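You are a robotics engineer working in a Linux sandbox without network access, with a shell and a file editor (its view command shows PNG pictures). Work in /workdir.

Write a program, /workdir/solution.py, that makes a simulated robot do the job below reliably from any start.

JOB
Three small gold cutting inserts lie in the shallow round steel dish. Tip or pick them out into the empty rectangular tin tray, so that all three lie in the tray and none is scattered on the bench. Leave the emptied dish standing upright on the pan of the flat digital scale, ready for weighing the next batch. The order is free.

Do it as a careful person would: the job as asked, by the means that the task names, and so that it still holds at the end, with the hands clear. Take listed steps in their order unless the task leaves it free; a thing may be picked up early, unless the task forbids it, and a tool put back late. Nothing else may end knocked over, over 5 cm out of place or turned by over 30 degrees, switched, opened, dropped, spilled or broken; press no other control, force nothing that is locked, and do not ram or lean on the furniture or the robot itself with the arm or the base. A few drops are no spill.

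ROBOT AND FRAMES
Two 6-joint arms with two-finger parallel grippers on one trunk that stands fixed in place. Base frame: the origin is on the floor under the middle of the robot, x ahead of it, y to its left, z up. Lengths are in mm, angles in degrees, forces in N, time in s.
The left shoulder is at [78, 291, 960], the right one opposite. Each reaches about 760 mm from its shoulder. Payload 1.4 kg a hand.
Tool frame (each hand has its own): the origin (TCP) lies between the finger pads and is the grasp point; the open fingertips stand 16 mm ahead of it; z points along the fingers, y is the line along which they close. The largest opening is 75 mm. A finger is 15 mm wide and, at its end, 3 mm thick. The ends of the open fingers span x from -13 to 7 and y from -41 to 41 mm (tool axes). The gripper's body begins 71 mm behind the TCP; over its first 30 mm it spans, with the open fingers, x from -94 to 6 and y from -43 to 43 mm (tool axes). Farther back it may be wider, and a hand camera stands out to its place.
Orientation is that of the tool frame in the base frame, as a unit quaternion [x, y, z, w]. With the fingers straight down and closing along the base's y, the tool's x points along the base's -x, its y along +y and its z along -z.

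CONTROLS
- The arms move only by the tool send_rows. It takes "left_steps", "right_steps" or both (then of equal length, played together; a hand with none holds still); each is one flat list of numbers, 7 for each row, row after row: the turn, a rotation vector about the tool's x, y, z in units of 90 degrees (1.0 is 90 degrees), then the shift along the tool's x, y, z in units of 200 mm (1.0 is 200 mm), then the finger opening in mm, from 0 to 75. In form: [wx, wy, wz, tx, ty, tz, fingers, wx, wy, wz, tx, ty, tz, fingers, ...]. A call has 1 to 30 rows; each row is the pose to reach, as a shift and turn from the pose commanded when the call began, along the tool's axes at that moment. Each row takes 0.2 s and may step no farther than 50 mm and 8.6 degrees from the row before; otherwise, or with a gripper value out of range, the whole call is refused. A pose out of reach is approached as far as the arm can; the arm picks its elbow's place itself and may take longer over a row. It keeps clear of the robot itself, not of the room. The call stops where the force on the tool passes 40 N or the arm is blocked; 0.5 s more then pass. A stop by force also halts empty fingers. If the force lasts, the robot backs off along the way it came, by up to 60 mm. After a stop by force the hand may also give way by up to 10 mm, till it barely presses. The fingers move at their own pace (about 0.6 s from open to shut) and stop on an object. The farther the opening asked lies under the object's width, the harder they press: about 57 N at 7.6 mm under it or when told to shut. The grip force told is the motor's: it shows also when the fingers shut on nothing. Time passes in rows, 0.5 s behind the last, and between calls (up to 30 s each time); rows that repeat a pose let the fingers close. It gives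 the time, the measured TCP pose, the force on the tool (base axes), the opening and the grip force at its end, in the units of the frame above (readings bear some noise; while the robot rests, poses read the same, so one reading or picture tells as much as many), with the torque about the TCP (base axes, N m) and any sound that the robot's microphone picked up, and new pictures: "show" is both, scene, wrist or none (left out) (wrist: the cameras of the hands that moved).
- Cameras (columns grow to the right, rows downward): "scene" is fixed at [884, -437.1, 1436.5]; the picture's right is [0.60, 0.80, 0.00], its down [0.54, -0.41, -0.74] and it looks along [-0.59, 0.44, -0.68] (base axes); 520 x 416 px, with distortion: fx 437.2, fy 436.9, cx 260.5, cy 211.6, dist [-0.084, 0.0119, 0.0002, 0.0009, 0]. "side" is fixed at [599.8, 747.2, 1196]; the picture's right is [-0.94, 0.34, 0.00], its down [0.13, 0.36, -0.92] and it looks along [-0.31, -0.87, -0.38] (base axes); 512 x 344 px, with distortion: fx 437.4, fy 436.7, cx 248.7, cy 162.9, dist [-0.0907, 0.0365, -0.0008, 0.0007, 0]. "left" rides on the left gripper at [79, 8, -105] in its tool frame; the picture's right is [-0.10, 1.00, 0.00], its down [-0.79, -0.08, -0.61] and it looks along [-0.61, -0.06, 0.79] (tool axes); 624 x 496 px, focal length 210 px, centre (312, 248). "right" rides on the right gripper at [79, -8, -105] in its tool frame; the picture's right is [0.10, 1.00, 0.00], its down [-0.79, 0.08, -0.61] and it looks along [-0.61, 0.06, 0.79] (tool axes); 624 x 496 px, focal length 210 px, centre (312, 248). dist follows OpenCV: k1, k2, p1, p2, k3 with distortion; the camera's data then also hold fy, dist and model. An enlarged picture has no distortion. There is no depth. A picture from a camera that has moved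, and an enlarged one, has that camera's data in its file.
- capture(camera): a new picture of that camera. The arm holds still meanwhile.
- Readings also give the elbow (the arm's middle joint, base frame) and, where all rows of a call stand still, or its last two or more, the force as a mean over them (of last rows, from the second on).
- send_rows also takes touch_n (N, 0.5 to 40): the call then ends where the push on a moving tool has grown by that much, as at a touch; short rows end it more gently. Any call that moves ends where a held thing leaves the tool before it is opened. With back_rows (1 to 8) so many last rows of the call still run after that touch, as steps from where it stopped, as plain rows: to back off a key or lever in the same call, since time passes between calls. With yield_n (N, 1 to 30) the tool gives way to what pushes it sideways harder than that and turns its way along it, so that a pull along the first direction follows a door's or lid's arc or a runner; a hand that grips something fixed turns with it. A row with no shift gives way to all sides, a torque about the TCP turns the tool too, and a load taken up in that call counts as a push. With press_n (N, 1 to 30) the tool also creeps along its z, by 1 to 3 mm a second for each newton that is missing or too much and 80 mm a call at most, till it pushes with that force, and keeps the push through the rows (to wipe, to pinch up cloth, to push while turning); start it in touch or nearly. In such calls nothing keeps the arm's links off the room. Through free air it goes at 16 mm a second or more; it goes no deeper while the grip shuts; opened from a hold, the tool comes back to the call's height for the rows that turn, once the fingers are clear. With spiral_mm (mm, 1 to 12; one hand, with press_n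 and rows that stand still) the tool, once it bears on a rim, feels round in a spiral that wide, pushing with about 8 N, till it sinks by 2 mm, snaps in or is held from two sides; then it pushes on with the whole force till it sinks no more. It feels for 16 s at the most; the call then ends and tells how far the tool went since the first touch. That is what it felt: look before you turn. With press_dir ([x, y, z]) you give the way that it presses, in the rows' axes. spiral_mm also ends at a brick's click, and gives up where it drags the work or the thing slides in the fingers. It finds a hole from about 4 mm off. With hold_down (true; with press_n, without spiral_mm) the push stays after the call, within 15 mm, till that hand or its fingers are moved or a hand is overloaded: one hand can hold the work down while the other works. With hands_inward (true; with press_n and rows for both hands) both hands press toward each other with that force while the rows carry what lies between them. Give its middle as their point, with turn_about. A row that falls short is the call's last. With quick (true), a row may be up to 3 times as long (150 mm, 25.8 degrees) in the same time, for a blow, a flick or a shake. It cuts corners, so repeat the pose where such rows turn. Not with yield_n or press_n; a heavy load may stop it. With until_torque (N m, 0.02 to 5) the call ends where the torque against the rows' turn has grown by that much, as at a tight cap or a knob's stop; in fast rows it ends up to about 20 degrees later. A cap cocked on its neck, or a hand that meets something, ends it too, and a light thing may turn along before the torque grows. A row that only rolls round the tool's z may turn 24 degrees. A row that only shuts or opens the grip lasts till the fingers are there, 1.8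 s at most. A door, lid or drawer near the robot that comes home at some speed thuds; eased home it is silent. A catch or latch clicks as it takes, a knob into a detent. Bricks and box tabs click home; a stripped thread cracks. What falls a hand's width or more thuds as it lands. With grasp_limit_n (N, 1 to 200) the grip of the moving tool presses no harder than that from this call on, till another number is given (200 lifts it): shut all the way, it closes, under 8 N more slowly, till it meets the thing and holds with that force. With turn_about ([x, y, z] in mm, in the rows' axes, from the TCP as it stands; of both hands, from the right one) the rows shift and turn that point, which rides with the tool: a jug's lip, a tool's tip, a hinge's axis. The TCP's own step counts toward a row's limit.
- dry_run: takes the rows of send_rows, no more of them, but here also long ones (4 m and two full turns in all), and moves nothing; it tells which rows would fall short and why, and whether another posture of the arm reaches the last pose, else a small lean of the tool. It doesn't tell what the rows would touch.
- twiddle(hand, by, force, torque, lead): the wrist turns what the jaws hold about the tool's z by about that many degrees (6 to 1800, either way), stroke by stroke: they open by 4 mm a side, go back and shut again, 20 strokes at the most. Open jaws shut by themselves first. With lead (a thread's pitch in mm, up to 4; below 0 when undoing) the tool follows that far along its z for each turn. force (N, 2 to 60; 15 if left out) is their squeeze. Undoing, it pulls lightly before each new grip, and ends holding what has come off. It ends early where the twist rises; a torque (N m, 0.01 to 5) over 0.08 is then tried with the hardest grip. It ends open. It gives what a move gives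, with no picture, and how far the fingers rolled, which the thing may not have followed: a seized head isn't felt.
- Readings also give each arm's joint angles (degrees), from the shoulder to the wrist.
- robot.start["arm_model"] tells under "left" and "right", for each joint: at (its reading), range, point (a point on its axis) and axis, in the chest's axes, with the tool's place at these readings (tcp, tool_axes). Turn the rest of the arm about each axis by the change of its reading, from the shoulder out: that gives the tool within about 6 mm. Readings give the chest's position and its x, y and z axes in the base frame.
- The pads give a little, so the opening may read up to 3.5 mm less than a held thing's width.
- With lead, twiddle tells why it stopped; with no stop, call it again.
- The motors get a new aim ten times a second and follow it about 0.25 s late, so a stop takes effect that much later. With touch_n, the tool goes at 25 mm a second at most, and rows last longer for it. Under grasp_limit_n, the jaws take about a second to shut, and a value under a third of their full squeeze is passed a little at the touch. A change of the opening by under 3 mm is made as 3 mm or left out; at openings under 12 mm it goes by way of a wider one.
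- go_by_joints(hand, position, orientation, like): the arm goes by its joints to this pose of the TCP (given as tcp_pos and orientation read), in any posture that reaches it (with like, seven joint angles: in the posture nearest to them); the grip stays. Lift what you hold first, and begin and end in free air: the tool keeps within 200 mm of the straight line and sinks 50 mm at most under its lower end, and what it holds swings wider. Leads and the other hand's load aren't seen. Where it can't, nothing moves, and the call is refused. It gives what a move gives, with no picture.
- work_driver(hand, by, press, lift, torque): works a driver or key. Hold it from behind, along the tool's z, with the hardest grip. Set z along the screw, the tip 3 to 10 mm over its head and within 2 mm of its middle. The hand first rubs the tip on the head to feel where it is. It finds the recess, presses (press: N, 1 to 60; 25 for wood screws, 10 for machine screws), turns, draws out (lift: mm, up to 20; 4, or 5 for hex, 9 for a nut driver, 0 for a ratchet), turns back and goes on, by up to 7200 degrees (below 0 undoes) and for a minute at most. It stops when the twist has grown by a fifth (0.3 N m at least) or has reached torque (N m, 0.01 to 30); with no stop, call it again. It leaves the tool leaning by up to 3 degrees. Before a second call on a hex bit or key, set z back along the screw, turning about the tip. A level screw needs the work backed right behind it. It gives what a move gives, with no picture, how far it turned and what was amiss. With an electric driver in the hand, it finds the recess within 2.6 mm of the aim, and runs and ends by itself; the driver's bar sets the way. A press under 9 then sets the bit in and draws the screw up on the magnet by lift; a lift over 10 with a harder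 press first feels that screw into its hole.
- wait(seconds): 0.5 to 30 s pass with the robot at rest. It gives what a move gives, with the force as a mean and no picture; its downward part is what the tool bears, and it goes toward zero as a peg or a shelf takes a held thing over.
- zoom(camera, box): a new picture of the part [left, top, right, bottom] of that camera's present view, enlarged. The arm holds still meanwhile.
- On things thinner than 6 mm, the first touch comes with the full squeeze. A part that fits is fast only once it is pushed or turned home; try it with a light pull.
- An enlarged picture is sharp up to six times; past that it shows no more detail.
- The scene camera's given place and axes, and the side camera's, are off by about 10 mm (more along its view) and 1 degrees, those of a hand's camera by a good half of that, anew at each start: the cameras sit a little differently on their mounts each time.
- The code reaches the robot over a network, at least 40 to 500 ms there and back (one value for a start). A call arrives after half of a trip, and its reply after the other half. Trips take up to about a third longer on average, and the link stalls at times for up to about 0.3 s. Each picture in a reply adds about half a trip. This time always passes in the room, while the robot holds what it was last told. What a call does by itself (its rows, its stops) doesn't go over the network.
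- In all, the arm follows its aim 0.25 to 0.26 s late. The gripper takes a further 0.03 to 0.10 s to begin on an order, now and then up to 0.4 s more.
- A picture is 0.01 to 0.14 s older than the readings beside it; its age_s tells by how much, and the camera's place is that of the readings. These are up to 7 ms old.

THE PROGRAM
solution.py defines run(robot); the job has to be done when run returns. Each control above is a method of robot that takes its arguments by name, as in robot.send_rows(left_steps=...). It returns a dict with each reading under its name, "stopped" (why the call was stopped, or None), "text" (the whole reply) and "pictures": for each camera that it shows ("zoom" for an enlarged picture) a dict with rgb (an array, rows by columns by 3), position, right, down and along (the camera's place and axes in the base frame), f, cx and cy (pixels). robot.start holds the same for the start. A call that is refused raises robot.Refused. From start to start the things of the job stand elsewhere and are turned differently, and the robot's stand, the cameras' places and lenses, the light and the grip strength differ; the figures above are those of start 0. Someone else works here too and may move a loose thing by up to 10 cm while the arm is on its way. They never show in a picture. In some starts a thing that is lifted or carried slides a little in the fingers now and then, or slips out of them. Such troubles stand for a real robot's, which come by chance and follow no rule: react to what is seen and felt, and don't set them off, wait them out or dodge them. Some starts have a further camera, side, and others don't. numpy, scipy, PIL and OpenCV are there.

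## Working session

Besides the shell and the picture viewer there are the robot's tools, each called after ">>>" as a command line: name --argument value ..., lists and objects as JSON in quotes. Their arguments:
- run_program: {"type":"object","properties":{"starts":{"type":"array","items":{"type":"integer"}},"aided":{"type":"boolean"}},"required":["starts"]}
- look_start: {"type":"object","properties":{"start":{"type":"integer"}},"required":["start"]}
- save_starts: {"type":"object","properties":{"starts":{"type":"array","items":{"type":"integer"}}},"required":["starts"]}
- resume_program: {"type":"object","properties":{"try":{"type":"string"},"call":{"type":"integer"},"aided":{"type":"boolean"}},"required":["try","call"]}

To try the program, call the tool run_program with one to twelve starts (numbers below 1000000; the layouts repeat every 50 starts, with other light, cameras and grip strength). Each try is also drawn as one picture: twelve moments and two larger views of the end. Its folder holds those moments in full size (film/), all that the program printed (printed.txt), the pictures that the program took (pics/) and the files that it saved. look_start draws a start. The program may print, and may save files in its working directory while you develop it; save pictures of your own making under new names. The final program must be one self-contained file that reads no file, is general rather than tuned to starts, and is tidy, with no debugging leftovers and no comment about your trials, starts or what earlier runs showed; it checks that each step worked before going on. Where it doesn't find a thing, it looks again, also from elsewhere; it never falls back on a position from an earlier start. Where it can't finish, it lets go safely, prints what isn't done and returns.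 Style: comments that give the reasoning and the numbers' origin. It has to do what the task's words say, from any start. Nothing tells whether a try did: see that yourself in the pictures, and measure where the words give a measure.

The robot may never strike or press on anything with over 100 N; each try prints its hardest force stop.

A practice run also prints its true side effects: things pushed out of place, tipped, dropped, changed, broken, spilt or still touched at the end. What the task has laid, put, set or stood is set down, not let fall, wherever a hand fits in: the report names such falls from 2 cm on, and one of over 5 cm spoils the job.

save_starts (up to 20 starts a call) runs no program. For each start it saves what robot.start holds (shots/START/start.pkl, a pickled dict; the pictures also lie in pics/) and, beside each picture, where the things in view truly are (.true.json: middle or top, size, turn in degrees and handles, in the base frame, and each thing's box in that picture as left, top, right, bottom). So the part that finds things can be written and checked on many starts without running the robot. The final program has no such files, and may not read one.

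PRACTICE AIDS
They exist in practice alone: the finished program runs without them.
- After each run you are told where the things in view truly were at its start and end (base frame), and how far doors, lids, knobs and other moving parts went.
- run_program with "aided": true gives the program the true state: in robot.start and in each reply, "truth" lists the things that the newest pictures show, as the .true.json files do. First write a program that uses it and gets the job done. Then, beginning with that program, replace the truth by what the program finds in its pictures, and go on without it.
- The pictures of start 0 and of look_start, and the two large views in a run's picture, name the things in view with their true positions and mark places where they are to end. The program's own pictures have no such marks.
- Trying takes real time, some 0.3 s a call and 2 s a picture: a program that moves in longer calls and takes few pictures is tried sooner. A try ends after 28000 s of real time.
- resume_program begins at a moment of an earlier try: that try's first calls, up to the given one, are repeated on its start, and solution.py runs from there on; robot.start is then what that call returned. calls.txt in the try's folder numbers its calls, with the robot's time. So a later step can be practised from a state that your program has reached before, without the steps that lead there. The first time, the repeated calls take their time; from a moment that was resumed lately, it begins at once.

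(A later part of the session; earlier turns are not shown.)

```bash
cd /workdir && ls && ls parts dev && cat dev/build.sh && cat parts/a_vision.py
```

```text
dev
parts
pics
runs
shots
solution.py
src
start0
view
dev:
arm1.py
base.py
build.sh
camfit.py
collect.py
data.py
fingerfit.py
first_left.pkl
first_right.pkl
hov.pkl
hov2.pkl
kin.py
mock.py
mont.py
mounts.pkl
off.py
sheet.py
short.sh
summ.py
t1.py
t2.py
t3.py
t4.py
t5.py
t6.py
t7.py
t8.py
truth.py
vis0.py

parts:
a_vision.py
b_hand.py
c_job.py
p1_vision.py
sol.py
z_debug.py
cd /workdir; cat parts/a_vision.py parts/b_hand.py parts/c_job.py > parts/sol.py
if [ "$1" = final ]; then cp parts/sol.py solution.py; else cat parts/sol.py parts/z_debug.py > solution.py; fi
python3 -c "import solution" && rm -rf __pycache__
"""Move the three cutting inserts from the dish into the tray, then stand the dish on the scale.

The right hand picks the inserts one by one; the left hand carries the dish by its rim. The arms are
soft and their readings are some millimetres and degrees off, so every grasp and every set-down is aimed
with the camera of the hand that does it, and heights are confirmed by touch.

Lengths are in mm and angles in degrees. A pose is [x, y, z of the foot, yaw] in the base frame.
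"""
import cv2
import numpy as np
from scipy.ndimage import map_coordinates, maximum_filter
from scipy.signal import correlate
from scipy.spatial.transform import Rotation

# Measured sizes of the bench and the things; heights count from a thing's foot.
BENCH = 780.
DISH_FLOOR, DISH_RIM = 14, 42
TRAY_FLOOR = 4
SCALE_TOP = 18
PAN_OFFSET = 18                 # from the scale's middle to the pan's, away from the display
TIP = np.array([0, 0, 16.])     # midway between the fingertips, in the tool frame
UP = np.array([0, 0, 1.])


class Trouble(Exception):
    """A step that cannot be completed."""


# ---------------------------------------------------------------- geometry

def turn(degrees):
    return Rotation.from_rotvec(degrees, degrees=True).as_matrix()


def turn_of(matrix):
    return Rotation.from_matrix(matrix).as_rotvec(degrees=True)


def unit(angle):
    angle = np.radians(angle)
    return np.stack([np.cos(angle), np.sin(angle), 0 * angle], -1)


def apart(a, b):
    """Horizontal distance."""
    return np.linalg.norm(np.asarray(a)[..., :2] - np.asarray(b)[..., :2], axis=-1)


def placed(points, pose):
    return points @ turn(pose[3] * UP).T + pose[:3]


def outside(point, pose, length, width):
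    """How far a point lies outside a rectangle (negative inside)."""
    local = (np.asarray(point)[..., :3] - pose[:3]) @ turn(pose[3] * UP)
    return (np.abs(local[..., :2]) - [length / 2, width / 2]).max(-1)


def attitude(heading, lean, cant=0):
    """Tool axes: fingers down, their tips swung forward along the heading by lean and to its left by cant."""
    return turn(heading * UP) @ turn([cant, 0, 0]) @ turn([0, -lean, 0]) @ np.diag([-1., 1, -1])


def dashes(corners, step):
    """A polyline as tiny dashes [dash, end, xyz], so that a projection gives both place and direction."""
    way = np.r_[0, np.cumsum(np.linalg.norm(np.diff(corners, axis=0), axis=1))]
    at = np.arange(step / 2, way[-1], step)[:, None] + [-0.1, 0.1]
    return np.stack([np.interp(at, way, column) for column in corners.T], -1)


def ring(length, width, corner, middle, step=4):
    """The dashes of a level, rounded rectangle."""
    angles = np.arange(3., 364, 6)
    corners = np.sign(unit(angles)) * [length / 2 - corner, width / 2 - corner, 0] + corner * unit(angles)
    return dashes(corners + middle, step)


# The measured edges by which each thing is recognised, one array for each height: rim and floor of dish
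# and tray; the scale's plate with its tare button and display, which tell its two ends apart.
SHAPES = {
    'dish': [ring(146, 146, 73, DISH_RIM * UP), ring(125, 125, 62.5, DISH_FLOOR * UP, 6)],
    'tray': [ring(189, 114, 12, 18 * UP), ring(170, 96, 8, TRAY_FLOOR * UP, 10)],
    'scale': [np.vstack([ring(220, 170, 18, SCALE_TOP * UP), ring(19, 19, 9.5, [-86, -56, SCALE_TOP], 2),
                         ring(24, 61, 1, [-86, 0, SCALE_TOP], 3)])],
}
YAWS = {'dish': [0], 'tray': range(0, 180, 5), 'scale': range(0, 360, 5)}


def outline(name, pose):
    return placed(np.vstack(SHAPES[name]), pose)


def finger_outline(opening):
    """The last 25 mm of both fingers as the hand's camera sees them, in the tool frame."""
    corners = np.array([[-25, 0, -9], [-6, 0, 15], [5.5, 0, 16], [5.5, 3, 16], [7, 5.6, -5]]) + [0, opening / 2, 0]
    return np.vstack([dashes(corners, 1), dashes(corners[::-1] * [1, -1, 1], 1)])


# ---------------------------------------------------------------- pictures

def sample(image, pixels):
    return map_coordinates(image, [pixels[..., 1], pixels[..., 0]], order=1)


def blurred(image, sigma):
    if np.iscomplexobj(image):
        return blurred(image.real, sigma) + 1j * blurred(image.imag, sigma)
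    return cv2.GaussianBlur(image, (0, 0), sigma)


def gradient(image):
    """Directions in a picture are complex numbers: column + i * row."""
    return (cv2.Sobel(image, cv2.CV_32F, 1, 0) + 1j * cv2.Sobel(image, cv2.CV_32F, 0, 1)) / 8


def normals(ends):
    along = (ends[:, 1] - ends[:, 0]) @ [1, 1j]
    return -1j * along / (np.abs(along) + 1e-12)


def log_colours(rgb, sigma):
    """Differences of these do not depend on the exposure; the 12 keeps the grain of dark parts down."""
    return np.log(blurred(rgb.astype(np.float32), sigma) + 12)


def edge_field(rgb):
    """Edges in brightness or hue, each with a length of 0 to 1 and with twice its angle.

    Steel mirrors the room, so neither an edge's contrast nor which side is the darker can be foretold:
    squaring drops the sign, and the length levels off from a step of 2 % a pixel on.
    """
    colours = log_colours(rgb, 0.8)
    field = blurred(gradient(colours.mean(2)) ** 2 + gradient(colours[..., 0] - colours[..., 2]) ** 2, 0.8)
    strength = np.sqrt(np.abs(field)) + 1e-9
    return field / (strength * (strength + 0.02))


class View:
    """A hand camera's picture, with the pose that the hand is believed to have had.

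    An "error" is what that belief lacks: [tilt about x, tilt about y, height], taken at the fingertips.
    Things of known size on a level bench reveal it. Errors sideways or in heading stay hidden, but do no
    harm, for they shift the fingers and what is seen next to them alike.
    """

    def __init__(self, picture, tip, axes, mount, opening):
        self.rgb, self.focal = picture['rgb'], picture['f']
        self.centre = np.array([picture['cx'], picture['cy']]) - 0.5
        self.tip, self.axes, self.mount, self.opening = tip, axes, mount, opening
        # The gripper fills the picture under a roof that slopes away from the two fingertips.
        left, right = self.tool_pixels(np.array([[7, -opening / 2 - 5, 17], [7, opening / 2 + 5, 17]]))
        rows, columns = np.indices(self.rgb.shape[:2])
        aside = np.maximum(np.maximum(left[0] - columns, columns - right[0]), 0)
        roof = np.interp(columns, *np.array([left, right]).T) + 0.8 * aside
        self.free = np.pad((rows < roof)[3:-3, 3:-3], 3).astype(np.float32)
        self.edges = edge_field(self.rgb) * self.free

    def hide(self, points):
        """Leave out what lies behind a thing."""
        hull = cv2.convexHull(np.round(self.pixels(points)).astype(np.int32))
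        cv2.fillConvexPoly(self.free, hull, 0)
        cv2.polylines(self.free, [hull], True, 0, 7)
        self.edges *= self.free

    def corrected(self, error):
        return self.tip + error[2] * UP, turn([error[0], error[1], 0]) @ self.axes

    def tool_pixels(self, points):
        seen = (points - self.mount[0]) @ self.mount[1].T
        return seen[..., :2] / np.maximum(seen[..., 2:], 1) * self.focal + self.centre

    def pixels(self, points, error=(0, 0, 0)):
        tip, axes = self.corrected(error)
        return self.tool_pixels((points - tip) @ axes + TIP)

    def eye(self, error=(0, 0, 0)):
        tip, axes = self.corrected(error)
        return tip + axes @ (self.mount[0] - TIP)

    def plan(self, middle, half, z, step, error=(0, 0, 0)):
        """A square of the level plane z as seen from above: its points, colours and visibility."""
        ticks = np.arange(-int(half / step), int(half / step) + 1) * step
        points = np.stack(np.broadcast_arrays(middle[0] + ticks, middle[1] + ticks[:, None], z), -1)
        pixels = self.pixels(points, error).astype(np.float32)
        return (points, cv2.remap(self.rgb, pixels, None, cv2.INTER_LINEAR),
                cv2.remap(self.free, pixels, None, cv2.INTER_NEAREST))

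    def camera_place(self):
        """Where the camera really sits on the hand (up to some 15 mm off), or None if the fingers don't show."""
        fingers, (place, axes) = finger_outline(self.opening), self.mount
        normal, best = normals(self.tool_pixels(fingers)), np.zeros(3)
        for span, step, sigma in ((16, 1, 1.2), (1.5, 0.25, 0.7)):
            ticks = np.arange(-span, span + step / 2, step)
            shifts = best + np.stack(np.meshgrid(ticks, ticks, 2 * ticks[abs(ticks) < 0.7 * span]), -1).reshape(-1, 3) @ axes
            slope = gradient(log_colours(self.rgb, sigma).mean(2))
            brighter = (sample(slope, self.tool_pixels(fingers[:, 0] - shifts[:, None])) / normal).real
            scores = (brighter / (np.abs(brighter) + 0.06)).mean(1)     # the black fingers score about 0.8
            best = shifts[scores.argmax()]
        return place + best if scores.max() > 0.6 else None

    def candidates(self, name, near, reach, error):
        """Rough poses with their scores: the shape's edges are slid over plan views, at each yaw."""
        step, layers, scores = 3., [], []
        for shape in SHAPES[name]:
            points, rgb, free = self.plan(near, reach + 120, near[2] + shape[0, 0, 2], step, error)
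            layers.append((shape, blurred(edge_field(rgb) * cv2.erode(free, np.ones((7, 7))), 1)))
        for yaw in YAWS[name]:
            scores.append(0)
            for shape, field in layers:
                cells = (shape @ turn(yaw * UP).T)[..., :2] / step + 50
                template = np.zeros((101, 101), np.complex64)
                np.add.at(template, tuple(np.round(cells[:, 0, ::-1].T).astype(int)), normals(cells) ** 2)
                scores[-1] += correlate(field, template, 'same', 'fft').real
        scores = np.array(scores) * (apart(points, near) < reach)
        peaks = np.argwhere((scores == maximum_filter(scores, (3, 7, 7), mode='wrap')) & (scores > 0))
        return [(scores[k, i, j], np.r_[points[i, j, :2], near[2], YAWS[name][k]], error) for k, i, j in peaks]

    def fit(self, name, pose, error, doubt, reaches):
        """Pull a shape onto the nearest edges; doubt is the error's expected size. Gives (support, pose, error).

        Support is the share of the visible outline that lies on edges of the right direction. A thing that
        is mostly out of sight cannot earn much.
        """
        spread, guess = np.r_[doubt, 30, 30, 0.01, 20], np.r_[0, 0, 0, pose]
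        state = np.r_[error, pose]

        def project(state):
            return self.pixels(outline(name, state[3:]), state)

        def probe(ends, offsets):
            normal = normals(ends)
            across = np.c_[normal.real, normal.imag]
            return across, (sample(self.edges, ends[:, :1] + offsets[..., None] * across[:, None]) / normal[:, None] ** 2).real

        for reach in reaches:
            ends, offsets = project(state), np.linspace(-reach, reach, 41)
            per_mm = np.maximum(self.focal / np.linalg.norm(outline(name, state[3:])[:, 0] - self.eye(), axis=1), 0.8)
            across, match = probe(ends, per_mm[:, None] * offsets)
            best = np.argmax(match * np.exp(-0.5 * (offsets / reach) ** 2), 1)
            miss, weight = offsets[best], np.maximum(match[np.arange(len(best)), best], 0)
            slopes = np.stack([((project(state + d / 100) - ends)[:, 0] * across).sum(1) * 100 / per_mm
                               for d in np.diag(spread)], 1)
            change = np.zeros(len(state))
            for _ in range(4):      # least squares that discount stray edges; about ten dashes count as one reading
                trust = 0.1 * weight / (1 + ((miss - slopes @ change) / (0.35 * reach)) ** 2)
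                change = np.linalg.solve(slopes.T @ (slopes * trust[:, None]) + np.eye(len(state)),
                                         slopes.T @ (trust * miss) - (state - guess) / spread)
            state += change * spread
        ends = project(state)
        support = probe(ends, np.array([[-1, 0, 1]]))[1].max(1).sum()
        return support / max(sample(self.free, ends[:, 0]).sum(), 0.6 * len(ends)), state[3:], state[:3]

    def search(self, name, near, reach, doubt):
        """The best (support, pose, error) for a thing within reach of a place."""
        tilts = np.arange(-(doubt[0] // 2), doubt[0] // 2 + 1) * 2.5
        rough = [c for a in tilts for b in tilts for c in self.candidates(name, near, reach, np.array([a, b, 0]))]
        fits = [self.fit(name, pose, error, doubt, (10, 7, 5, 3, 2, 1.5))
                for _, pose, error in sorted(rough, key=lambda c: -c[0])[:10]]
        if not fits:
            return 0, near, np.zeros(3)
        # A rolled rim shows several edges side by side, so try the neighbouring errors too, each with the
        # thing moved so that it keeps its place in the picture.
        _, pose, error = max(fits, key=lambda fit: fit[0])
        ray = (pose[:3] - self.eye(error)) @ self.corrected(error)[1]
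        for other in error + np.vstack([np.diag([1, 1, 4]), -np.diag([1, 1, 4])]):
            eye, way = self.eye(other), self.corrected(other)[1] @ ray
            fits.append(self.fit(name, np.r_[eye + way * (pose[2] - eye[2]) / way[2], pose[3]], other, doubt, (3, 2, 1.5, 1.5)))
        return max(fits, key=lambda fit: fit[0])

    def inserts(self, middle, reach, floor):
        """The inserts on a level floor, as rows of [x, y, floor, direction of their flats], clearest first."""
        points, rgb, _ = self.plan(middle, reach + 25, floor + 4, 1.)
        red, green, blue = np.moveaxis(log_colours(rgb, 0.7), -1, 0)
        # Under warm or cold light, grey things keep green - blue near 1.2 * (red - green). Gold lies about
        # 0.4 above that, wood about 0.15; wood is wide, though, and goes with the local median.
        gold = np.clip(green - blue - 1.2 * np.abs(red - green), 0, 1)
        gold -= cv2.medianBlur((gold * 255).astype(np.uint8), 45) / np.float32(255)
        blobs, slope, found = blurred(gold, 3), gradient(gold), []
        peaks = (blobs == maximum_filter(blobs, 9)) & (blobs > 0.1) & (apart(points, middle) < reach)
        for i, j in sorted(np.argwhere(peaks), key=lambda peak: -blobs[tuple(peak)]):
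            distance, bright = apart(points, points[i, j]), gold > 0.5 * blobs[i, j]
            near = distance < 13        # an insert is a rhombus of 19 by 16 mm, nearly a square
            spot = points[bright & near].mean(0)
            if bright[(distance > 16) & (distance < 22)].mean() < 0.2 and all(apart(spot, f) > 11 for f in found):
                flats = np.angle(np.sum(slope[near] ** 4 / (np.abs(slope[near]) ** 2 + 1e-9)), deg=True) / 4
                found.append([*spot[:2], floor, flats])
        return np.reshape(found, (-1, 4))
```

```bash
cd /workdir && cat parts/b_hand.py
```

```text
# ---------------------------------------------------------------- one arm

class Hand:
    """An arm with its gripper and camera. Places are those of the fingertips, corrected by what was seen."""

    def __init__(self, robot, side):
        self.robot, self.side = robot, side
        model, chest = robot.start['arm_model'][side], np.array(robot.start['chest position'])
        self.joints = [i for i, (low, high) in enumerate(model['range']) if high > low]
        self.home, self.limits, points, self.joint_axes = (
            np.array(model[key])[self.joints] for key in ('at', 'range', 'point', 'axis'))
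        self.joint_points = points + chest
        self.home_axes = Rotation.from_matrix(np.transpose(model['tool_axes'])).as_matrix()
        self.home_tip = model['tcp'] + chest + self.home_axes @ TIP
        self.skew, self.rise = np.eye(3), 0.    # true against read: the tool's turn, and its height
        self.calibrated = self.levelled = False
        self.read(robot.start)
        self.picture = robot.start['pictures'][side]
        self.mount = ((self.picture['position'] - self.tip) @ self.axes + TIP,
                      np.array([self.picture[key] for key in ('right', 'down', 'along')]) @ self.axes)
        self.opening = self.width
        # Friction leaves each joint short of its command by about this much, whichever way it last went.
        slack = np.array([0.15, 0.7, 0.5, 0.35, 0.2, 0.2])
        self.lag, self.rising = np.array([-slack, slack]), np.zeros(6, int)
        self.command = self.goal = self.farthest = self.angles

    def read(self, reply):
        self.angles = np.array(reply[self.side + '_joint angles'])[self.joints]
        self.read_axes = Rotation.from_quat(reply[self.side + '_orientation']).as_matrix()
        self.read_tip = reply[self.side + '_tcp_pos'] + self.read_axes @ TIP
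        self.width = reply[self.side + '_width']

    @property
    def tip(self):
        return self.read_tip + self.rise * UP

    @property
    def axes(self):
        return self.read_axes @ self.skew

    @property
    def holding(self):
        """Shut on nothing, the jaws read under 1 mm; on the dish's wall, the thinnest load, 3.5 mm or more."""
        return self.opening == 0 and self.width > 2

    def correct(self, view, error):
        view.tip, view.axes = view.corrected(error)
        self.skew, self.rise = self.read_axes.T @ view.axes, view.tip[2] - self.read_tip[2]
        self.levelled = True

    def forward(self, angles):
        """Tip, axes and Jacobian as they would be read; a radian of turn counts like 200 mm."""
        axes, shift, hinges, pivots = np.eye(3), np.zeros(3), [], []
        for axis, point, step in zip(self.joint_axes, self.joint_points, turn(self.joint_axes * (angles - self.home)[:, None])):
            hinges.append(axes @ axis)
            pivots.append(axes @ point + shift)
            shift, axes = shift + axes @ (point - step @ point), axes @ step
        tip = axes @ self.home_tip + shift
        return tip, axes @ self.home_axes, np.hstack([np.cross(hinges, tip - pivots), 200 * np.array(hinges)]).T

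    def inverse(self, tip, axes, angles, fine=False):
        """Joint angles for a pose, and by how much they miss it. Fine: the elbow rests and the lean gives."""
        weights, free = np.repeat([1, 0.1 if fine else 1], 3), np.array([1, 1, not fine, 1, 1, 1])
        for _ in range(40):
            at, facing, jacobian = self.forward(angles)
            miss = weights * np.r_[tip - at, 200 * np.radians(turn_of(axes @ facing.T))]
            jacobian = jacobian * weights[:, None] * free
            step = np.degrees(np.linalg.solve(jacobian.T @ jacobian + 30 * np.eye(6), jacobian.T @ miss))
            if np.abs(step).max() < 0.003:
                break
            angles = np.clip(angles + step * min(1, 20 / np.abs(step).max()), self.limits[:, 0] + 2, self.limits[:, 1] - 2)
            angles[2] = max(angles[2], 26)      # the arm is stretched straight at about 19
        return angles, np.linalg.norm(miss)

    def bearing(self, point):
        return np.angle((point[:2] - self.joint_points[0, :2]) @ [1, 1j], deg=True)

    def lean_for(self, tips, heading, cant=0, leans=range(20, 41, 2)):
        """The least lean that reaches these places with room left in elbow and wrist, or None.

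        Upright fingers reach only some 480 mm; past 40 degrees the camera comes too near the bench.
        """
        for lean in leans:
            solutions = (self.inverse(tip, attitude(heading, lean, cant), self.home) for tip in tips)
            if all(miss < 1 and angles[2] > 38 and angles[3] < 84 for angles, miss in solutions):
                return lean
        return None

    def send(self, path, **options):
        """Play a path of joint angles. Gives whether it ran to its end."""
        tip, axes, _ = self.forward(self.command)
        rows = []
        for at, facing, _ in map(self.forward, path):
            shift = (at - facing @ TIP) - (tip - axes @ TIP)
            rows += [*turn_of(axes.T @ facing) / 90, *shift @ axes / 200, self.opening]
        reply = self.robot.send_rows(**{self.side + '_steps': [float(value) for value in rows]}, **options)
        self.read(reply)
        self.command = path[-1]
        if reply['stopped'] or 'out of reach' in reply['text']:
            self.command = self.goal = self.farthest = self.angles
            return False
        return True

    def drive(self, tip, axes, pace, fine):
        """Go straight to a pose (as read), at pace mm a row, with each joint led by its lag.

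        The elbow sticks the most and jumps when it turns back, so fine moves do without it.
        """
        free = np.array([1, 1, not fine, 1, 1, 1], bool)
        angles = np.where(free, self.goal, self.angles)
        start, facing, _ = self.forward(angles)
        shift, swing = tip - start, turn_of(axes @ facing.T)
        count = int(min(24, max(np.linalg.norm(shift), 5 * np.linalg.norm(swing)) / pace)) + 2
        lead, path = self.command - angles, []
        for row in range(1, 30):
            share = (1 - np.cos(np.pi * min(1, row / count))) / 2
            angles, _ = self.inverse(start + share * shift, turn(share * swing) @ facing, angles, fine)
            turned_back = ((angles - self.farthest) * (2 * self.rising - 1) < -0.12) & free
            self.rising = np.where(turned_back, 1 - self.rising, self.rising)
            self.farthest = np.where((angles - self.farthest) * (2 * self.rising - 1) > 0, angles, self.farthest)
            wanted = np.where(free, self.lag[self.rising, range(6)], lead)
            lead = lead + np.clip(wanted - lead, -0.6, 0.6)
            path.append(np.clip(angles + lead, self.limits[:, 0] + 0.3, self.limits[:, 1] - 0.3))
            if row >= count and np.allclose(lead, wanted):
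                break
        self.goal = angles
        return self.send(path)

    def move(self, tip, axes, opening=None):
        """A move through free air with no heavy load, from which the joints' lags are learnt."""
        self.opening = self.opening if opening is None else opening
        before = self.angles
        done = self.drive(tip - self.rise * UP, axes @ self.skew.T, 20, False)
        for joint in np.flatnonzero(done & ((self.angles - before) * (2 * self.rising - 1) > 1)):
            way = self.rising[joint], joint
            self.lag[way] += 0.3 * (self.command[joint] - self.angles[joint] - self.lag[way])
        return done

    def shift(self, by, swing=np.eye(3), pace=6, fine=True):
        """Shift and turn the goal, which keeps whatever sag or press there is."""
        tip, axes, _ = self.forward(np.r_[self.goal[:2], self.angles[2] if fine else self.goal[2], self.goal[3:]])
        return self.drive(tip + by, swing @ axes, pace, fine)

    def lift(self, z):
        self.shift(max(z - self.tip[2] + self.press, 0) * UP, pace=8)

    @property
    def press(self):
        """How far the goal lies under the tips: a push of about 0.7 N a mm, or (negative) a load's sag."""
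        return self.forward(self.angles)[0][2] - self.forward(np.r_[self.goal[:2], self.angles[2], self.goal[3:]])[0][2]

    def lower(self, spot):
        """Step down to a spot until the tips stall and bear no load. Gives whether that was at its height.

        The force reading is mostly friction, so a touch is told by the tips staying behind their goal.
        """
        trail, sunk, aside = [(0, self.tip[2])], 0, spot - self.tip
        while self.tip[2] > spot[2] - 12:
            step = np.clip(self.tip[2] - spot[2] - 6, 3, 12)
            if not self.shift(np.r_[aside[:2], -step], pace=4):
                return False
            sunk += step
            moving = trail[-1][1] - self.tip[2] > step / 2
            aside = (spot - self.tip) * (0.7 if moving else 0)
            trail.append((sunk, self.tip[2]))
            stall = max(sunk - then for then, z in trail if z - self.tip[2] < 1.5)
            there = self.tip[2] < spot[2] + 8
            if stall > (5.5 if there else 11) and self.press > -1 or stall > 35:
                return there
        return False

    def grip(self, opening, **options):
        self.opening = opening
        self.send([self.command] * 3, **options)

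    def look(self, points=None):
        """A new view: the whole picture, or the part that holds these points, enlarged up to six times."""
        if points is None:
            picture = self.robot.capture(camera=self.side)['pictures'][self.side]
        else:
            whole = np.array(self.picture['rgb'].shape[1::-1])
            pixels = View(self.picture, self.tip, self.axes, self.mount, self.width).pixels(points).reshape(-1, 2)
            size = whole * np.clip(((np.ptp(pixels, axis=0) + 30) / whole).max(), 1 / 6, 0.95)
            corner = np.clip((pixels.min(0) + pixels.max(0) - size) / 2, 0, whole - size)
            picture = self.robot.zoom(camera=self.side, box=[int(v) for v in (*corner, *corner + size)])['pictures']['zoom']
        return View(picture, self.tip, self.axes, self.mount, self.width)

    def overlook(self, spot, height=220):
        """Look at a spot from above. The camera sees past the fingers from 8 to 53 degrees off the vertical."""
        heading, distance = self.bearing(spot), apart(spot, self.joint_points[0])
        tip = np.r_[self.joint_points[0, :2], BENCH + height] + np.clip(distance - 0.6 * height, 230, 470) * unit(heading)
        lean = self.lean_for([tip], heading, leans=range(10 if distance < 380 else 20, 41, 2))
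        self.move(tip, attitude(heading, lean or 40), None if self.holding else 60)
        view = self.look()
        if not self.calibrated and (place := view.camera_place()) is not None:
            self.mount, self.calibrated = (place, self.mount[1]), True
            view = self.look()
        return view

    def park(self):
        """High up before its own shoulder, out of the other hand's way."""
        self.move(np.array([300, 350 * np.sign(self.joint_points[0, 1]), BENCH + 200]), attitude(0, 10))
```

```bash
cd /workdir && cat parts/c_job.py && cat parts/z_debug.py
```

```text
# ---------------------------------------------------------------- the job

INSERTS = 3
HOVER = BENCH + DISH_RIM + 22       # the tips clear the dish's rim even before their height is corrected
# Places to look at, in turn, until a thing is found; each view covers about 250 mm around its place.
LOOKOUTS = {
    'dish': [(480, 0), (560, -120), (560, 120), (380, -80), (380, 80)],
    'tray': [(450, -270), (560, -200), (350, -330), (520, -420), (400, -100)],
    'scale': [(450, 200), (550, 130), (380, 280), (550, 300), (400, 60)],
}
# True outlines earn a support of 0.7 to 0.9; less for the scale, whose plate can mirror the bench's own tone.
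LEAST_SUPPORT = {'dish': 0.68, 'tray': 0.62, 'scale': 0.56}


class Job:
    def __init__(self, robot):
        self.left, self.right = Hand(robot, 'left'), Hand(robot, 'right')
        self.poses = {}
        self.in_tray, self.on_pan = 0, False

    def see(self, hand, view, name, near=None, reach=130, least=None):
        """Update a thing's pose, and the hand's own tilt and height, if the view shows it."""
        near = self.poses[name] if near is None else near
        support, pose, error = view.search(name, near, reach, (1.5, 1.5, 5) if hand.levelled else (4, 4, 6))
        if not hand.calibrated or support < (least or LEAST_SUPPORT[name]):
            return False
        hand.correct(view, error)
        self.poses[name] = pose
        return True

    def find(self, hand, name):
        """Bring the camera over a thing: look where it was last seen, then all around."""
        spots = [np.array([x, y, BENCH, 0]) for x, y in LOOKOUTS[name]]
        for spot in ([self.poses[name]] if name in self.poses else []) + spots:
            for _ in range(3):
                if not self.see(hand, hand.overlook(spot), name, spot, 250):
                    break
                if apart(self.poses[name], spot) < 60:      # else part of it may be out of the picture
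                    return self.poses[name]
                spot = self.poses[name]
        raise Trouble(f'the {name} was not found')

    def contents(self, hand, name):
        """The inserts in the dish or tray, from a close view; None if the thing is no longer seen there."""
        view = hand.look(outline(name, self.poses[name]))
        if not self.see(hand, view, name):
            return None
        pose = self.poses[name]
        if name == 'dish':
            return view.inserts(pose, 62, pose[2] + DISH_FLOOR)
        inserts = view.inserts(pose, 110, pose[2] + TRAY_FLOOR)
        return inserts[outside(inserts, pose, 186, 112) < 0]

    def survey(self, hand, name):
        for _ in range(3):
            self.find(hand, name)
            if (inserts := self.contents(hand, name)) is not None:
                return inserts
        raise Trouble(f'the inside of the {name} could not be seen')

    # ------------------------------------------------------------ inserts

    def strays(self):
        """Inserts on the bench, searched for along the way from dish to tray and around it."""
        hand, dish, tray = self.right, self.poses['dish'], self.poses['tray']
        middle = (dish + tray) / 2
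        for spot in (middle, dish, tray, middle + [120, 0, 0, 0], middle - [100, 0, 0, 0]):
            for glint in hand.overlook(spot, 160).inserts(spot, 250, BENCH):
                if outside(glint, tray, 200, 125) > 0:
                    close = hand.look(glint[:3] + 40 * unit(np.arange(0, 360, 90))).inserts(glint, 20, BENCH)
                    if len(close):
                        return close[:1]
        return []

    def insert_attitude(self, insert, others):
        """Tool axes that close on an insert's flats, clear of its neighbours and of the dish's wall."""
        hand, spot = self.right, insert[:3]

        def cost(heading):
            ends = spot + 16 * unit(heading + np.array([90, -90]))
            crowding = sum(np.maximum(16 - apart(ends, other), 0).sum() for other in others if apart(other, spot) > 1)
            if spot[2] > BENCH:     # the floor ends at 60 mm; the leaning fingers pass the rim 19 mm farther back
                crowding += np.maximum(apart(ends, self.poses['dish']) - 54, 0).sum()
                crowding += np.maximum(apart(ends - 19 * unit(heading), self.poses['dish']) - 68, 0).sum()
            return abs((heading - insert[3] + 45) % 90 - 45) + 0.25 * abs(heading - hand.bearing(spot)) + 4 * crowding

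        for heading in sorted(hand.bearing(spot) + np.arange(-60, 61, 5), key=cost)[:12]:
            if lean := hand.lean_for([np.r_[spot[:2], HOVER]], heading):
                return attitude(heading, lean)
        raise Trouble('an insert is out of reach')

    def pick(self, inserts):
        """Take one of these inserts. Gives whether it is held."""
        hand = self.right
        insert = min(inserts, key=lambda i: apart(i, hand.joint_points[0]))
        for _ in range(3):
            hand.move(np.r_[insert[:2], HOVER], self.insert_attitude(insert, inserts), 28)
            if insert[2] > BENCH:
                inserts = self.contents(hand, 'dish')
            else:
                inserts = hand.look(insert[:3] + 60 * unit(np.arange(0, 360, 90))).inserts(insert, 60, BENCH)
            if inserts is None or not len(inserts):
                return False
            insert = min(inserts, key=lambda i: apart(i, hand.tip))
            if apart(insert, hand.tip) < 12:
                break
        else:
            return False
        # The tips' near corners touch first, with their middle 2 mm above the floor.
        spot = insert[:3] + 2 * UP
        for _ in range(3):
            if not hand.lower(spot):
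                break
            hand.rise += spot[2] - hand.tip[2]
            seen = hand.look(hand.tip + 30 * unit(np.arange(0, 360, 90))).inserts(hand.tip, 18, insert[2])
            if len(seen):       # else the near rim hides it, and the view from above has to do
                spot[:2] = min(seen, key=lambda i: apart(i, spot))[:2]
            # Pushed far by one finger, or nipped at a corner, an insert twists out of the 9 mm wide tips.
            across = (spot - hand.tip) @ hand.axes[:, 1]
            if abs(across) < 4 and apart(spot - across * hand.axes[:, 1], hand.tip) < 3:
                hand.grip(0, grasp_limit_n=20)
                break
            hand.lift(spot[2] + 12)
        hand.lift(HOVER - 8)
        return hand.holding

    def lay_in_tray(self):
        """Carry the held insert to a free place in the tray and put it down there."""
        hand = self.right
        slots = np.array([[x, y, TRAY_FLOOR + 2] for x in range(-45, 46, 15) for y in (-12, 0, 12)])
        spot = self.poses['tray'][:3]
        for _ in range(4):
            heading = hand.bearing(spot)
            tip = np.r_[spot[:2], HOVER - 8]
            hand.move(tip, attitude(heading, hand.lean_for([tip], heading) or 40))
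            if not hand.holding:
                return
            inserts = self.contents(hand, 'tray')
            if inserts is None:
                self.find(hand, 'tray')
                spot = self.poses['tray'][:3]
                continue
            # Near the tray's middle, with room for the fingers beside the inserts that are there.
            free = placed(slots, self.poses['tray'])
            room = np.min([apart(free, other) for other in inserts] + [np.full(len(free), 28)], 0)
            spot = free[np.argmax(room - 0.1 * apart(free, self.poses['tray']) - 0.05 * apart(free, hand.tip))]
            if apart(spot, hand.tip) < 20:
                if hand.lower(spot):
                    hand.lift(hand.tip[2])      # take the press off, or the opening fingers drag the light tray
                    hand.grip(hand.width + 10)
                hand.lift(HOVER)
                if not hand.holding:
                    return
        raise Trouble('an insert could not be set down in the tray')

    def gather_inserts(self):
        """Move inserts to the tray until all are seen there, or none is seen anywhere else."""
        hand = self.right
        for _ in range(12):
            inserts = [] if self.on_pan else self.survey(hand, 'dish')
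            if not len(inserts) or 'tray' not in self.poses:
                self.in_tray = len(self.survey(hand, 'tray'))
            if not len(inserts) and self.in_tray < INSERTS:
                inserts = self.strays()
            if not len(inserts):
                return
            if self.pick(inserts):
                self.lay_in_tray()
        raise Trouble('an insert could not be picked up')

    # ------------------------------------------------------------ dish

    def pan(self):
        return placed(np.array([PAN_OFFSET, 0, SCALE_TOP]), self.poses['scale'])

    def rim_grip(self, hand):
        """Tip, tool axes and heading for pinching the dish's wall on the hand's left, 17 mm under the rim.

        There the lean that reach calls for runs along the wall; the cant follows the wall's flare.
        """
        dish = self.poses['dish'][:3]
        for heading in hand.bearing(dish) + np.array([7, 20, 35]):
            tip = dish + 68 * unit(heading + 90) + (DISH_RIM - 17) * UP
            if lean := hand.lean_for([tip + 45 * UP], heading, -10):
                return tip, attitude(heading, lean, -10), heading
        raise Trouble('the dish is out of reach')

    def take_dish(self, hand):
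        """Pinch the dish's wall. Gives whether it is held."""
        for _ in range(3):
            tip, axes, heading = self.rim_grip(hand)
            hand.move(tip + 40 * UP, axes, 36)
            if not self.see(hand, hand.look(), 'dish'):
                return False
            if apart(self.rim_grip(hand)[0], hand.tip) < 12:
                break
        else:
            return False
        for height in (20, 0, 0):
            tip = self.poses['dish'][:3] + 68 * unit(heading + 90) + (DISH_RIM - 17 + height) * UP
            if np.linalg.norm(tip - hand.tip) > 2.5:
                hand.shift(tip - hand.tip)
        if self.see(hand, hand.look(), 'dish') and abs(apart(hand.tip, self.poses['dish']) - 68) < 8:
            self.taken = hand.tip, hand.axes, self.poses['dish']
            hand.grip(0, grasp_limit_n=200)
            if hand.holding:
                return True
            hand.grip(36)
        hand.lift(hand.tip[2] + 45)
        return False

    def held_dish(self, hand, view):
        """The foot and axes of the dish in the hand, where it may have slid; None if it isn't seen there.

        The picture is taken as if the hand still stood where it gripped: the error found is then the slide.
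        """
        now = view.tip, view.axes
        view.tip, view.axes, pose = self.taken
        support, pose, error = view.search('dish', pose, 30, (6, 6, 10))
        tip, axes = view.corrected(error)
        view.tip, view.axes = now
        if support < 0.6:
            return None
        swing = view.axes @ axes.T
        return view.tip + swing @ (pose[:3] - tip), swing

    def steer_dish(self, hand, goal, heading=0):
        """Level the held dish, which droops by some 9 degrees, and bring its foot to a goal."""
        view = hand.look()
        tip, axes, pose = self.taken
        swing = hand.axes @ axes.T
        foot, swing = self.held_dish(hand, view) or (hand.tip + swing @ (pose[:3] - tip), swing)
        swing = turn(heading * UP) @ turn(np.degrees(np.cross(swing[:, 2], UP)))
        self.foot = hand.axes.T @ (foot - hand.tip)
        hand.shift(goal - swing @ (foot - hand.tip) - hand.tip, swing, 10, False)
        return hand.holding

    def weigh_dish(self):
        """Carry the dish to the pan, once."""
        hand = self.left
        self.find(hand, 'scale')
        if not self.take_dish(hand):
            return
        # Low enough that a slip is a fall of under 5 cm, high enough to clear the scale by 15 mm.
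        height = BENCH + SCALE_TOP + 15
        dish = self.poses['dish']
        hand.shift(35 * UP)
        if hand.holding and self.steer_dish(hand, np.r_[dish[:2], height]):
            # Stop short of the pan: from there the camera still sees the display and the button.
            way = hand.bearing(self.pan())
            if self.steer_dish(hand, np.r_[self.pan()[:2], height] - 45 * unit(way), way - hand.bearing(dish)):
                view = hand.look()
                foot = hand.tip + hand.axes @ self.foot
                view.hide(outline('dish', np.r_[foot, 0])[:, 0])
                self.see(hand, view, 'scale', least=0.45)
                if self.steer_dish(hand, np.r_[self.pan()[:2], height - 5]):
                    hand.lower(self.pan() - hand.axes @ self.foot)
        self.poses['dish'] = np.r_[(hand.tip + hand.axes @ self.foot)[:2], BENCH + SCALE_TOP, 0]
        hand.grip(30)
        hand.lift(hand.tip[2] + 50)

    def stand_dish_on_pan(self):
        hand = self.left
        for _ in range(4):
            dish = self.find(hand, 'dish')
            if 'scale' in self.poses and dish[2] > BENCH:
                view = hand.overlook(self.poses['scale'])
                self.see(hand, view, 'dish')
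                view.hide(outline('dish', self.poses['dish'])[:, 0])
                self.see(hand, view, 'scale', least=0.45)
                if apart(self.poses['dish'], self.pan()) < 20:
                    self.on_pan = True
                    return
            self.weigh_dish()
        raise Trouble('the dish could not be set on the pan')

    def do(self):
        self.left.park()
        self.gather_inserts()
        self.right.park()
        self.stand_dish_on_pan()
        self.left.park()
        if self.in_tray < INSERTS:      # a lost insert may have lain hidden by the dish
            self.gather_inserts()
            self.right.park()


def run(robot):
    job = Job(robot)
    try:
        job.do()
    except (Trouble, robot.Refused) as trouble:
        print('Stopped:', trouble)
    if job.in_tray < INSERTS:
        print(f'Not done: only {job.in_tray} of the {INSERTS} inserts were seen in the tray.')
    if not job.on_pan:
        print('Not done: the dish was not seen standing on the pan.')


import sys as _sys, io as _io, pickle as _pickle, time as _time, traceback as _tb
np.set_printoptions(precision=1, suppress=True, linewidth=200)
_LOG = []; _N = [0]
def _f(x):
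    if isinstance(x, (float, np.floating)): return '%.2f' % x
    if isinstance(x, np.ndarray): return 'R' if x.shape == (3, 3) else ('arr' if x.size > 20 else str(x).replace('\n', ''))
    if isinstance(x, (tuple, list)): return '(' + ','.join(map(_f, x)) + ')'
    if isinstance(x, (Hand, View)): return getattr(x, 'side', 'v')[0]
    return str(x)
def _wrap(cls, name, after=lambda s: '', pre=False):
    old = getattr(cls, name)
    def new(self, *a, **k):
        if pre: print('>', name, *map(_f, a))
        r = old(self, *a, **k)
        if cls is View: _LOG.append((name, {**self.__dict__, 'edges': None, 'free': self.free > 0}, a, r))
        print('#%d' % _N[0], name, *map(_f, a), '->', _f(r), after(self), '[L%d]' % (len(_LOG) - 1) if cls is View else '')
        return r
    setattr(cls, name, new)
_h = lambda s: 'tip %s press %.1f w %.1f rise %.1f' % (s.tip, s.press, s.width, s.rise)
for _n in ('move', 'shift', 'lower', 'grip'): _wrap(Hand, _n, _h)
for _n in ('search', 'inserts', 'camera_place'): _wrap(View, _n)
for _n in ('pick', 'lay_in_tray', 'take_dish', 'steer_dish', 'weigh_dish', 'strays', 'find'):
    if hasattr(Job, _n): _wrap(Job, _n, pre=True)
_wrap(Job, 'held_dish')
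class _Robot:
    def __init__(s, r): s.r = r; s.start = r.start; s.Refused = r.Refused
    def __getattr__(s, n):
        def call(**k):
            _N[0] += 1; o = getattr(s.r, n)(**k)
            if o.get('stopped') or 'out of reach' in o['text'] or 'ound' in o['text'].replace('round', ''): print('!!TEXT', o['text'][:400].replace('\n', ' | '))
            return o
        return call
_run = run
def run(robot):
    old = _sys.stdout; _sys.stdout = buf = _io.StringIO(); t0 = _time.process_time()
    try: _run(_Robot(robot))
    except Exception: print('CRASH', _tb.format_exc())
    finally:
        _sys.stdout = old; text = buf.getvalue(); open('out.txt', 'w').write(text); _pickle.dump(_LOG, open('log.pkl', 'wb'))
        print('calls', _N[0], 'cpu %.0f' % (_time.process_time() - t0), 'picks', text.count('> pick'), 'takes', text.count('> take_dish'), 'stops', text.count('!!TEXT'))
        print(*[l for l in text.splitlines() if l.startswith(('Not done', 'Stopped', 'CRASH'))])
```

```bash
cd /workdir && sh dev/build.sh && ls runs && wc -l solution.py
```

```text
003_start0
004_start0
005_start1
005_start7
006_start1
006_start2
007_start1
007_start2
007_start3
007_start5
008_start10
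008_start12
008_start16
008_start17
008_start21
008_start27
008_start4
008_start51
008_start6
008_start8
009_start0
009_start10
009_start3
833 solution.py
```

>>> run_program --starts '[0,3,10]'

```text
start 0: the program ran to its end; ended at 192 s after 139 calls; force stops 0; side effects: none; picture: runs/010_start0/film.png
truly, at the start (base frame, mm): carbide turning insert middle [465.0, 52.0, 796.0], turned -90.0 degrees; tin tray top [444.0, -243.0, 783.0], turned 159.0 degrees; carbide turning insert middle [465.0, 8.0, 796.0], turned -90.0 degrees; carbide turning insert middle [504.0, 30.0, 796.0], turned -90.0 degrees; steel parts dish middle [480.0, 30.0, 801.0], turned -90.0 degrees; parts scale pan top [468.0, 230.0, 798.0], turned -90.0 degrees; parts scale tare button middle [364.0, 175.0, 799.0], slid to -0.0 (shut 0.0, open 2.0); parts scale middle [450.0, 230.0, 789.0], turned -90.0 degrees; tin tray middle [444.0, -243.0, 789.0], turned 159.0 degrees; 5 mm twist drill bit middle [625.0, 280.0, 833.0], turned -145.0 degrees; drill stand middle [625.0, 250.0, 800.0], turned -90.0 degrees; 4 mm twist drill bit middle [625.0, 310.0, 827.0], turned 90.0 degrees
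truly, at the end (base frame, mm): carbide turning insert middle [414.0, -233.0, 786.0], turned -132.0 degrees; tin tray top [444.0, -243.0, 783.0], turned 159.0 degrees; carbide turning insert middle [444.0, -244.0, 786.0], turned -133.0 degrees; carbide turning insert middle [474.0, -256.0, 786.0], turned -136.0 degrees; steel parts dish middle [469.0, 229.0, 819.0], turned -69.0 degrees; parts scale pan top [468.0, 230.0, 798.0], turned -90.0 degrees; parts scale tare button middle [364.0, 175.0, 799.0], slid to -0.0 (shut 0.0, open 2.0); parts scale middle [450.0, 230.0, 789.0], turned -90.0 degrees; tin tray middle [444.0, -243.0, 789.0], turned 159.0 degrees; 4 mm twist drill bit middle [625.0, 310.0, 827.0], turned 90.0 degrees; flat steel bar middle [585.0, 450.0, 782.0], turned -85.0 degrees; 5 mm twist drill bit middle [625.0, 280.0, 833.0], turned -145.0 degrees; cut-off axle rod middle [555.0, -550.0, 786.0], turned -87.0 degrees; drill stand middle [625.0, 250.0, 800.0], turned -90.0 degrees; cut-off bolt middle [599.0, -548.0, 785.0], turned -70.0 degrees
truly, parts that move: parts scale tare button slides from 0 (shut) to 2 (open) mm: -0 at the start, -0 to -0 on the way, -0 at the end; caliper slider slides from 0 (shut) to 140 (open) mm: 0 at the start, 0 to 0 on the way, 0 at the end
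calls 139 cpu 12 picks 3 takes 1 stops 0

start 3: the program ran to its end; ended at 222 s after 156 calls; force stops 0; side effects: none; picture: runs/010_start3/film.png
truly, at the start (base frame, mm): carbide turning insert middle [415.0, 2.0, 796.0], turned -90.0 degrees; tin tray top [446.0, -345.0, 783.0], turned -179.0 degrees; carbide turning insert middle [415.0, -42.0, 796.0], turned -90.0 degrees; carbide turning insert middle [454.0, -20.0, 796.0], turned -90.0 degrees; steel parts dish middle [430.0, -20.0, 801.0], turned -90.0 degrees; parts scale pan top [418.0, 180.0, 798.0], turned -90.0 degrees; parts scale tare button middle [314.0, 125.0, 799.0], slid to -0.0 (shut 0.0, open 2.0); parts scale middle [400.0, 180.0, 789.0], turned -90.0 degrees; tin tray middle [446.0, -345.0, 789.0], turned -179.0 degrees; 5 mm twist drill bit middle [575.0, 230.0, 833.0], turned -145.0 degrees; drill stand middle [575.0, 200.0, 800.0], turned -90.0 degrees; 4 mm twist drill bit middle [575.0, 260.0, 827.0], turned 90.0 degrees; centre punch middle [650.0, -230.0, 785.0], turned -22.0 degrees; flat steel bar middle [535.0, 400.0, 782.0], turned -85.0 degrees; digital caliper middle [670.0, 195.0, 784.0], turned -90.0 degrees; caliper slider middle [679.0, 262.0, 787.0], slid to 0.0 (shut 0.0, open 140.0)
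truly, at the end (base frame, mm): carbide turning insert middle [472.0, -361.0, 786.0], turned -147.0 degrees; tin tray top [446.0, -347.0, 783.0], turned -179.0 degrees; carbide turning insert middle [440.0, -349.0, 786.0], turned -147.0 degrees; carbide turning insert middle [476.0, -335.0, 786.0], turned -145.0 degrees; steel parts dish middle [422.0, 175.0, 819.0], turned -69.0 degrees; parts scale pan top [418.0, 180.0, 798.0], turned -90.0 degrees; tin tray middle [446.0, -347.0, 789.0], turned -179.0 degrees; parts scale middle [400.0, 180.0, 789.0], turned -90.0 degrees; parts scale tare button middle [314.0, 125.0, 799.0], slid to -0.0 (shut 0.0, open 2.0); flat steel bar middle [535.0, 400.0, 782.0], turned -85.0 degrees; 4 mm twist drill bit middle [575.0, 260.0, 827.0], turned 90.0 degrees; 5 mm twist drill bit middle [575.0, 230.0, 833.0], turned -145.0 degrees; drill stand middle [575.0, 200.0, 800.0], turned -90.0 degrees; cut-off axle rod middle [505.0, -600.0, 786.0], turned -87.0 degrees; cut-off bolt middle [549.0, -598.0, 785.0], turned -70.0 degrees; centre punch middle [650.0, -230.0, 785.0], turned -22.0 degrees
truly, parts that move: parts scale tare button slides from 0 (shut) to 2 (open) mm: -0 at the start, -0 to -0 on the way, -0 at the end; caliper slider slides from 0 (shut) to 140 (open) mm: 0 at the start, 0 to 0 on the way, 0 at the end; left tool rest slides from 0 (shut) to 14 (open) mm: 0 at the start, 0 to 0 on the way, 0 at the end
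calls 156 cpu 14 picks 3 takes 1 stops 0

start 10: the program ran to its end; ended at 426 s after 234 calls; force stops 0; side effects: none; picture: runs/010_start10/film.png
truly, at the start (base frame, mm): carbide turning insert middle [415.0, 52.0, 796.0], turned -90.0 degrees; tin tray top [421.0, -260.0, 783.0], turned -80.0 degrees; carbide turning insert middle [415.0, 8.0, 796.0], turned -90.0 degrees; carbide turning insert middle [454.0, 30.0, 796.0], turned -90.0 degrees; steel parts dish middle [430.0, 30.0, 801.0], turned -90.0 degrees; parts scale pan top [418.0, 230.0, 798.0], turned -90.0 degrees; parts scale tare button middle [314.0, 175.0, 799.0], slid to -0.0 (shut 0.0, open 2.0); parts scale middle [400.0, 230.0, 789.0], turned -90.0 degrees; tin tray middle [421.0, -260.0, 789.0], turned -80.0 degrees; 5 mm twist drill bit middle [575.0, 280.0, 833.0], turned -145.0 degrees; drill stand middle [575.0, 250.0, 800.0], turned -90.0 degrees; 4 mm twist drill bit middle [575.0, 310.0, 827.0], turned 90.0 degrees; centre punch middle [650.0, -180.0, 785.0], turned -22.0 degrees; flat steel bar middle [535.0, 450.0, 782.0], turned -85.0 degrees; digital caliper middle [670.0, 245.0, 784.0], turned -90.0 degrees
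truly, at the end (base frame, mm): carbide turning insert middle [413.0, -233.0, 786.0], turned -128.0 degrees; tin tray top [421.0, -260.0, 783.0], turned -80.0 degrees; carbide turning insert middle [419.0, -263.0, 786.0], turned -134.0 degrees; carbide turning insert middle [417.0, -293.0, 786.0], turned -138.0 degrees; steel parts dish middle [422.0, 229.0, 819.0], turned -68.0 degrees; parts scale pan top [418.0, 230.0, 798.0], turned -90.0 degrees; parts scale middle [400.0, 230.0, 789.0], turned -90.0 degrees; tin tray middle [421.0, -260.0, 789.0], turned -80.0 degrees; parts scale tare button middle [314.0, 175.0, 799.0], slid to -0.0 (shut 0.0, open 2.0); 4 mm twist drill bit middle [575.0, 310.0, 827.0], turned 90.0 degrees; 5 mm twist drill bit middle [575.0, 280.0, 833.0], turned -145.0 degrees; flat steel bar middle [535.0, 450.0, 782.0], turned -85.0 degrees; drill stand middle [575.0, 250.0, 800.0], turned -90.0 degrees; cut-off axle rod middle [505.0, -550.0, 786.0], turned -87.0 degrees; cut-off bolt middle [549.0, -548.0, 785.0], turned -70.0 degrees; caliper slider middle [679.0, 312.0, 787.0], slid to 0.0 (shut 0.0, open 140.0)
truly, parts that move: parts scale tare button slides from 0 (shut) to 2 (open) mm: -0 at the start, -0 to -0 on the way, -0 at the end; caliper slider slides from 0 (shut) to 140 (open) mm: 0 at the start, 0 to 0 on the way, 0 at the end
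calls 234 cpu 16 picks 6 takes 1 stops 0
```

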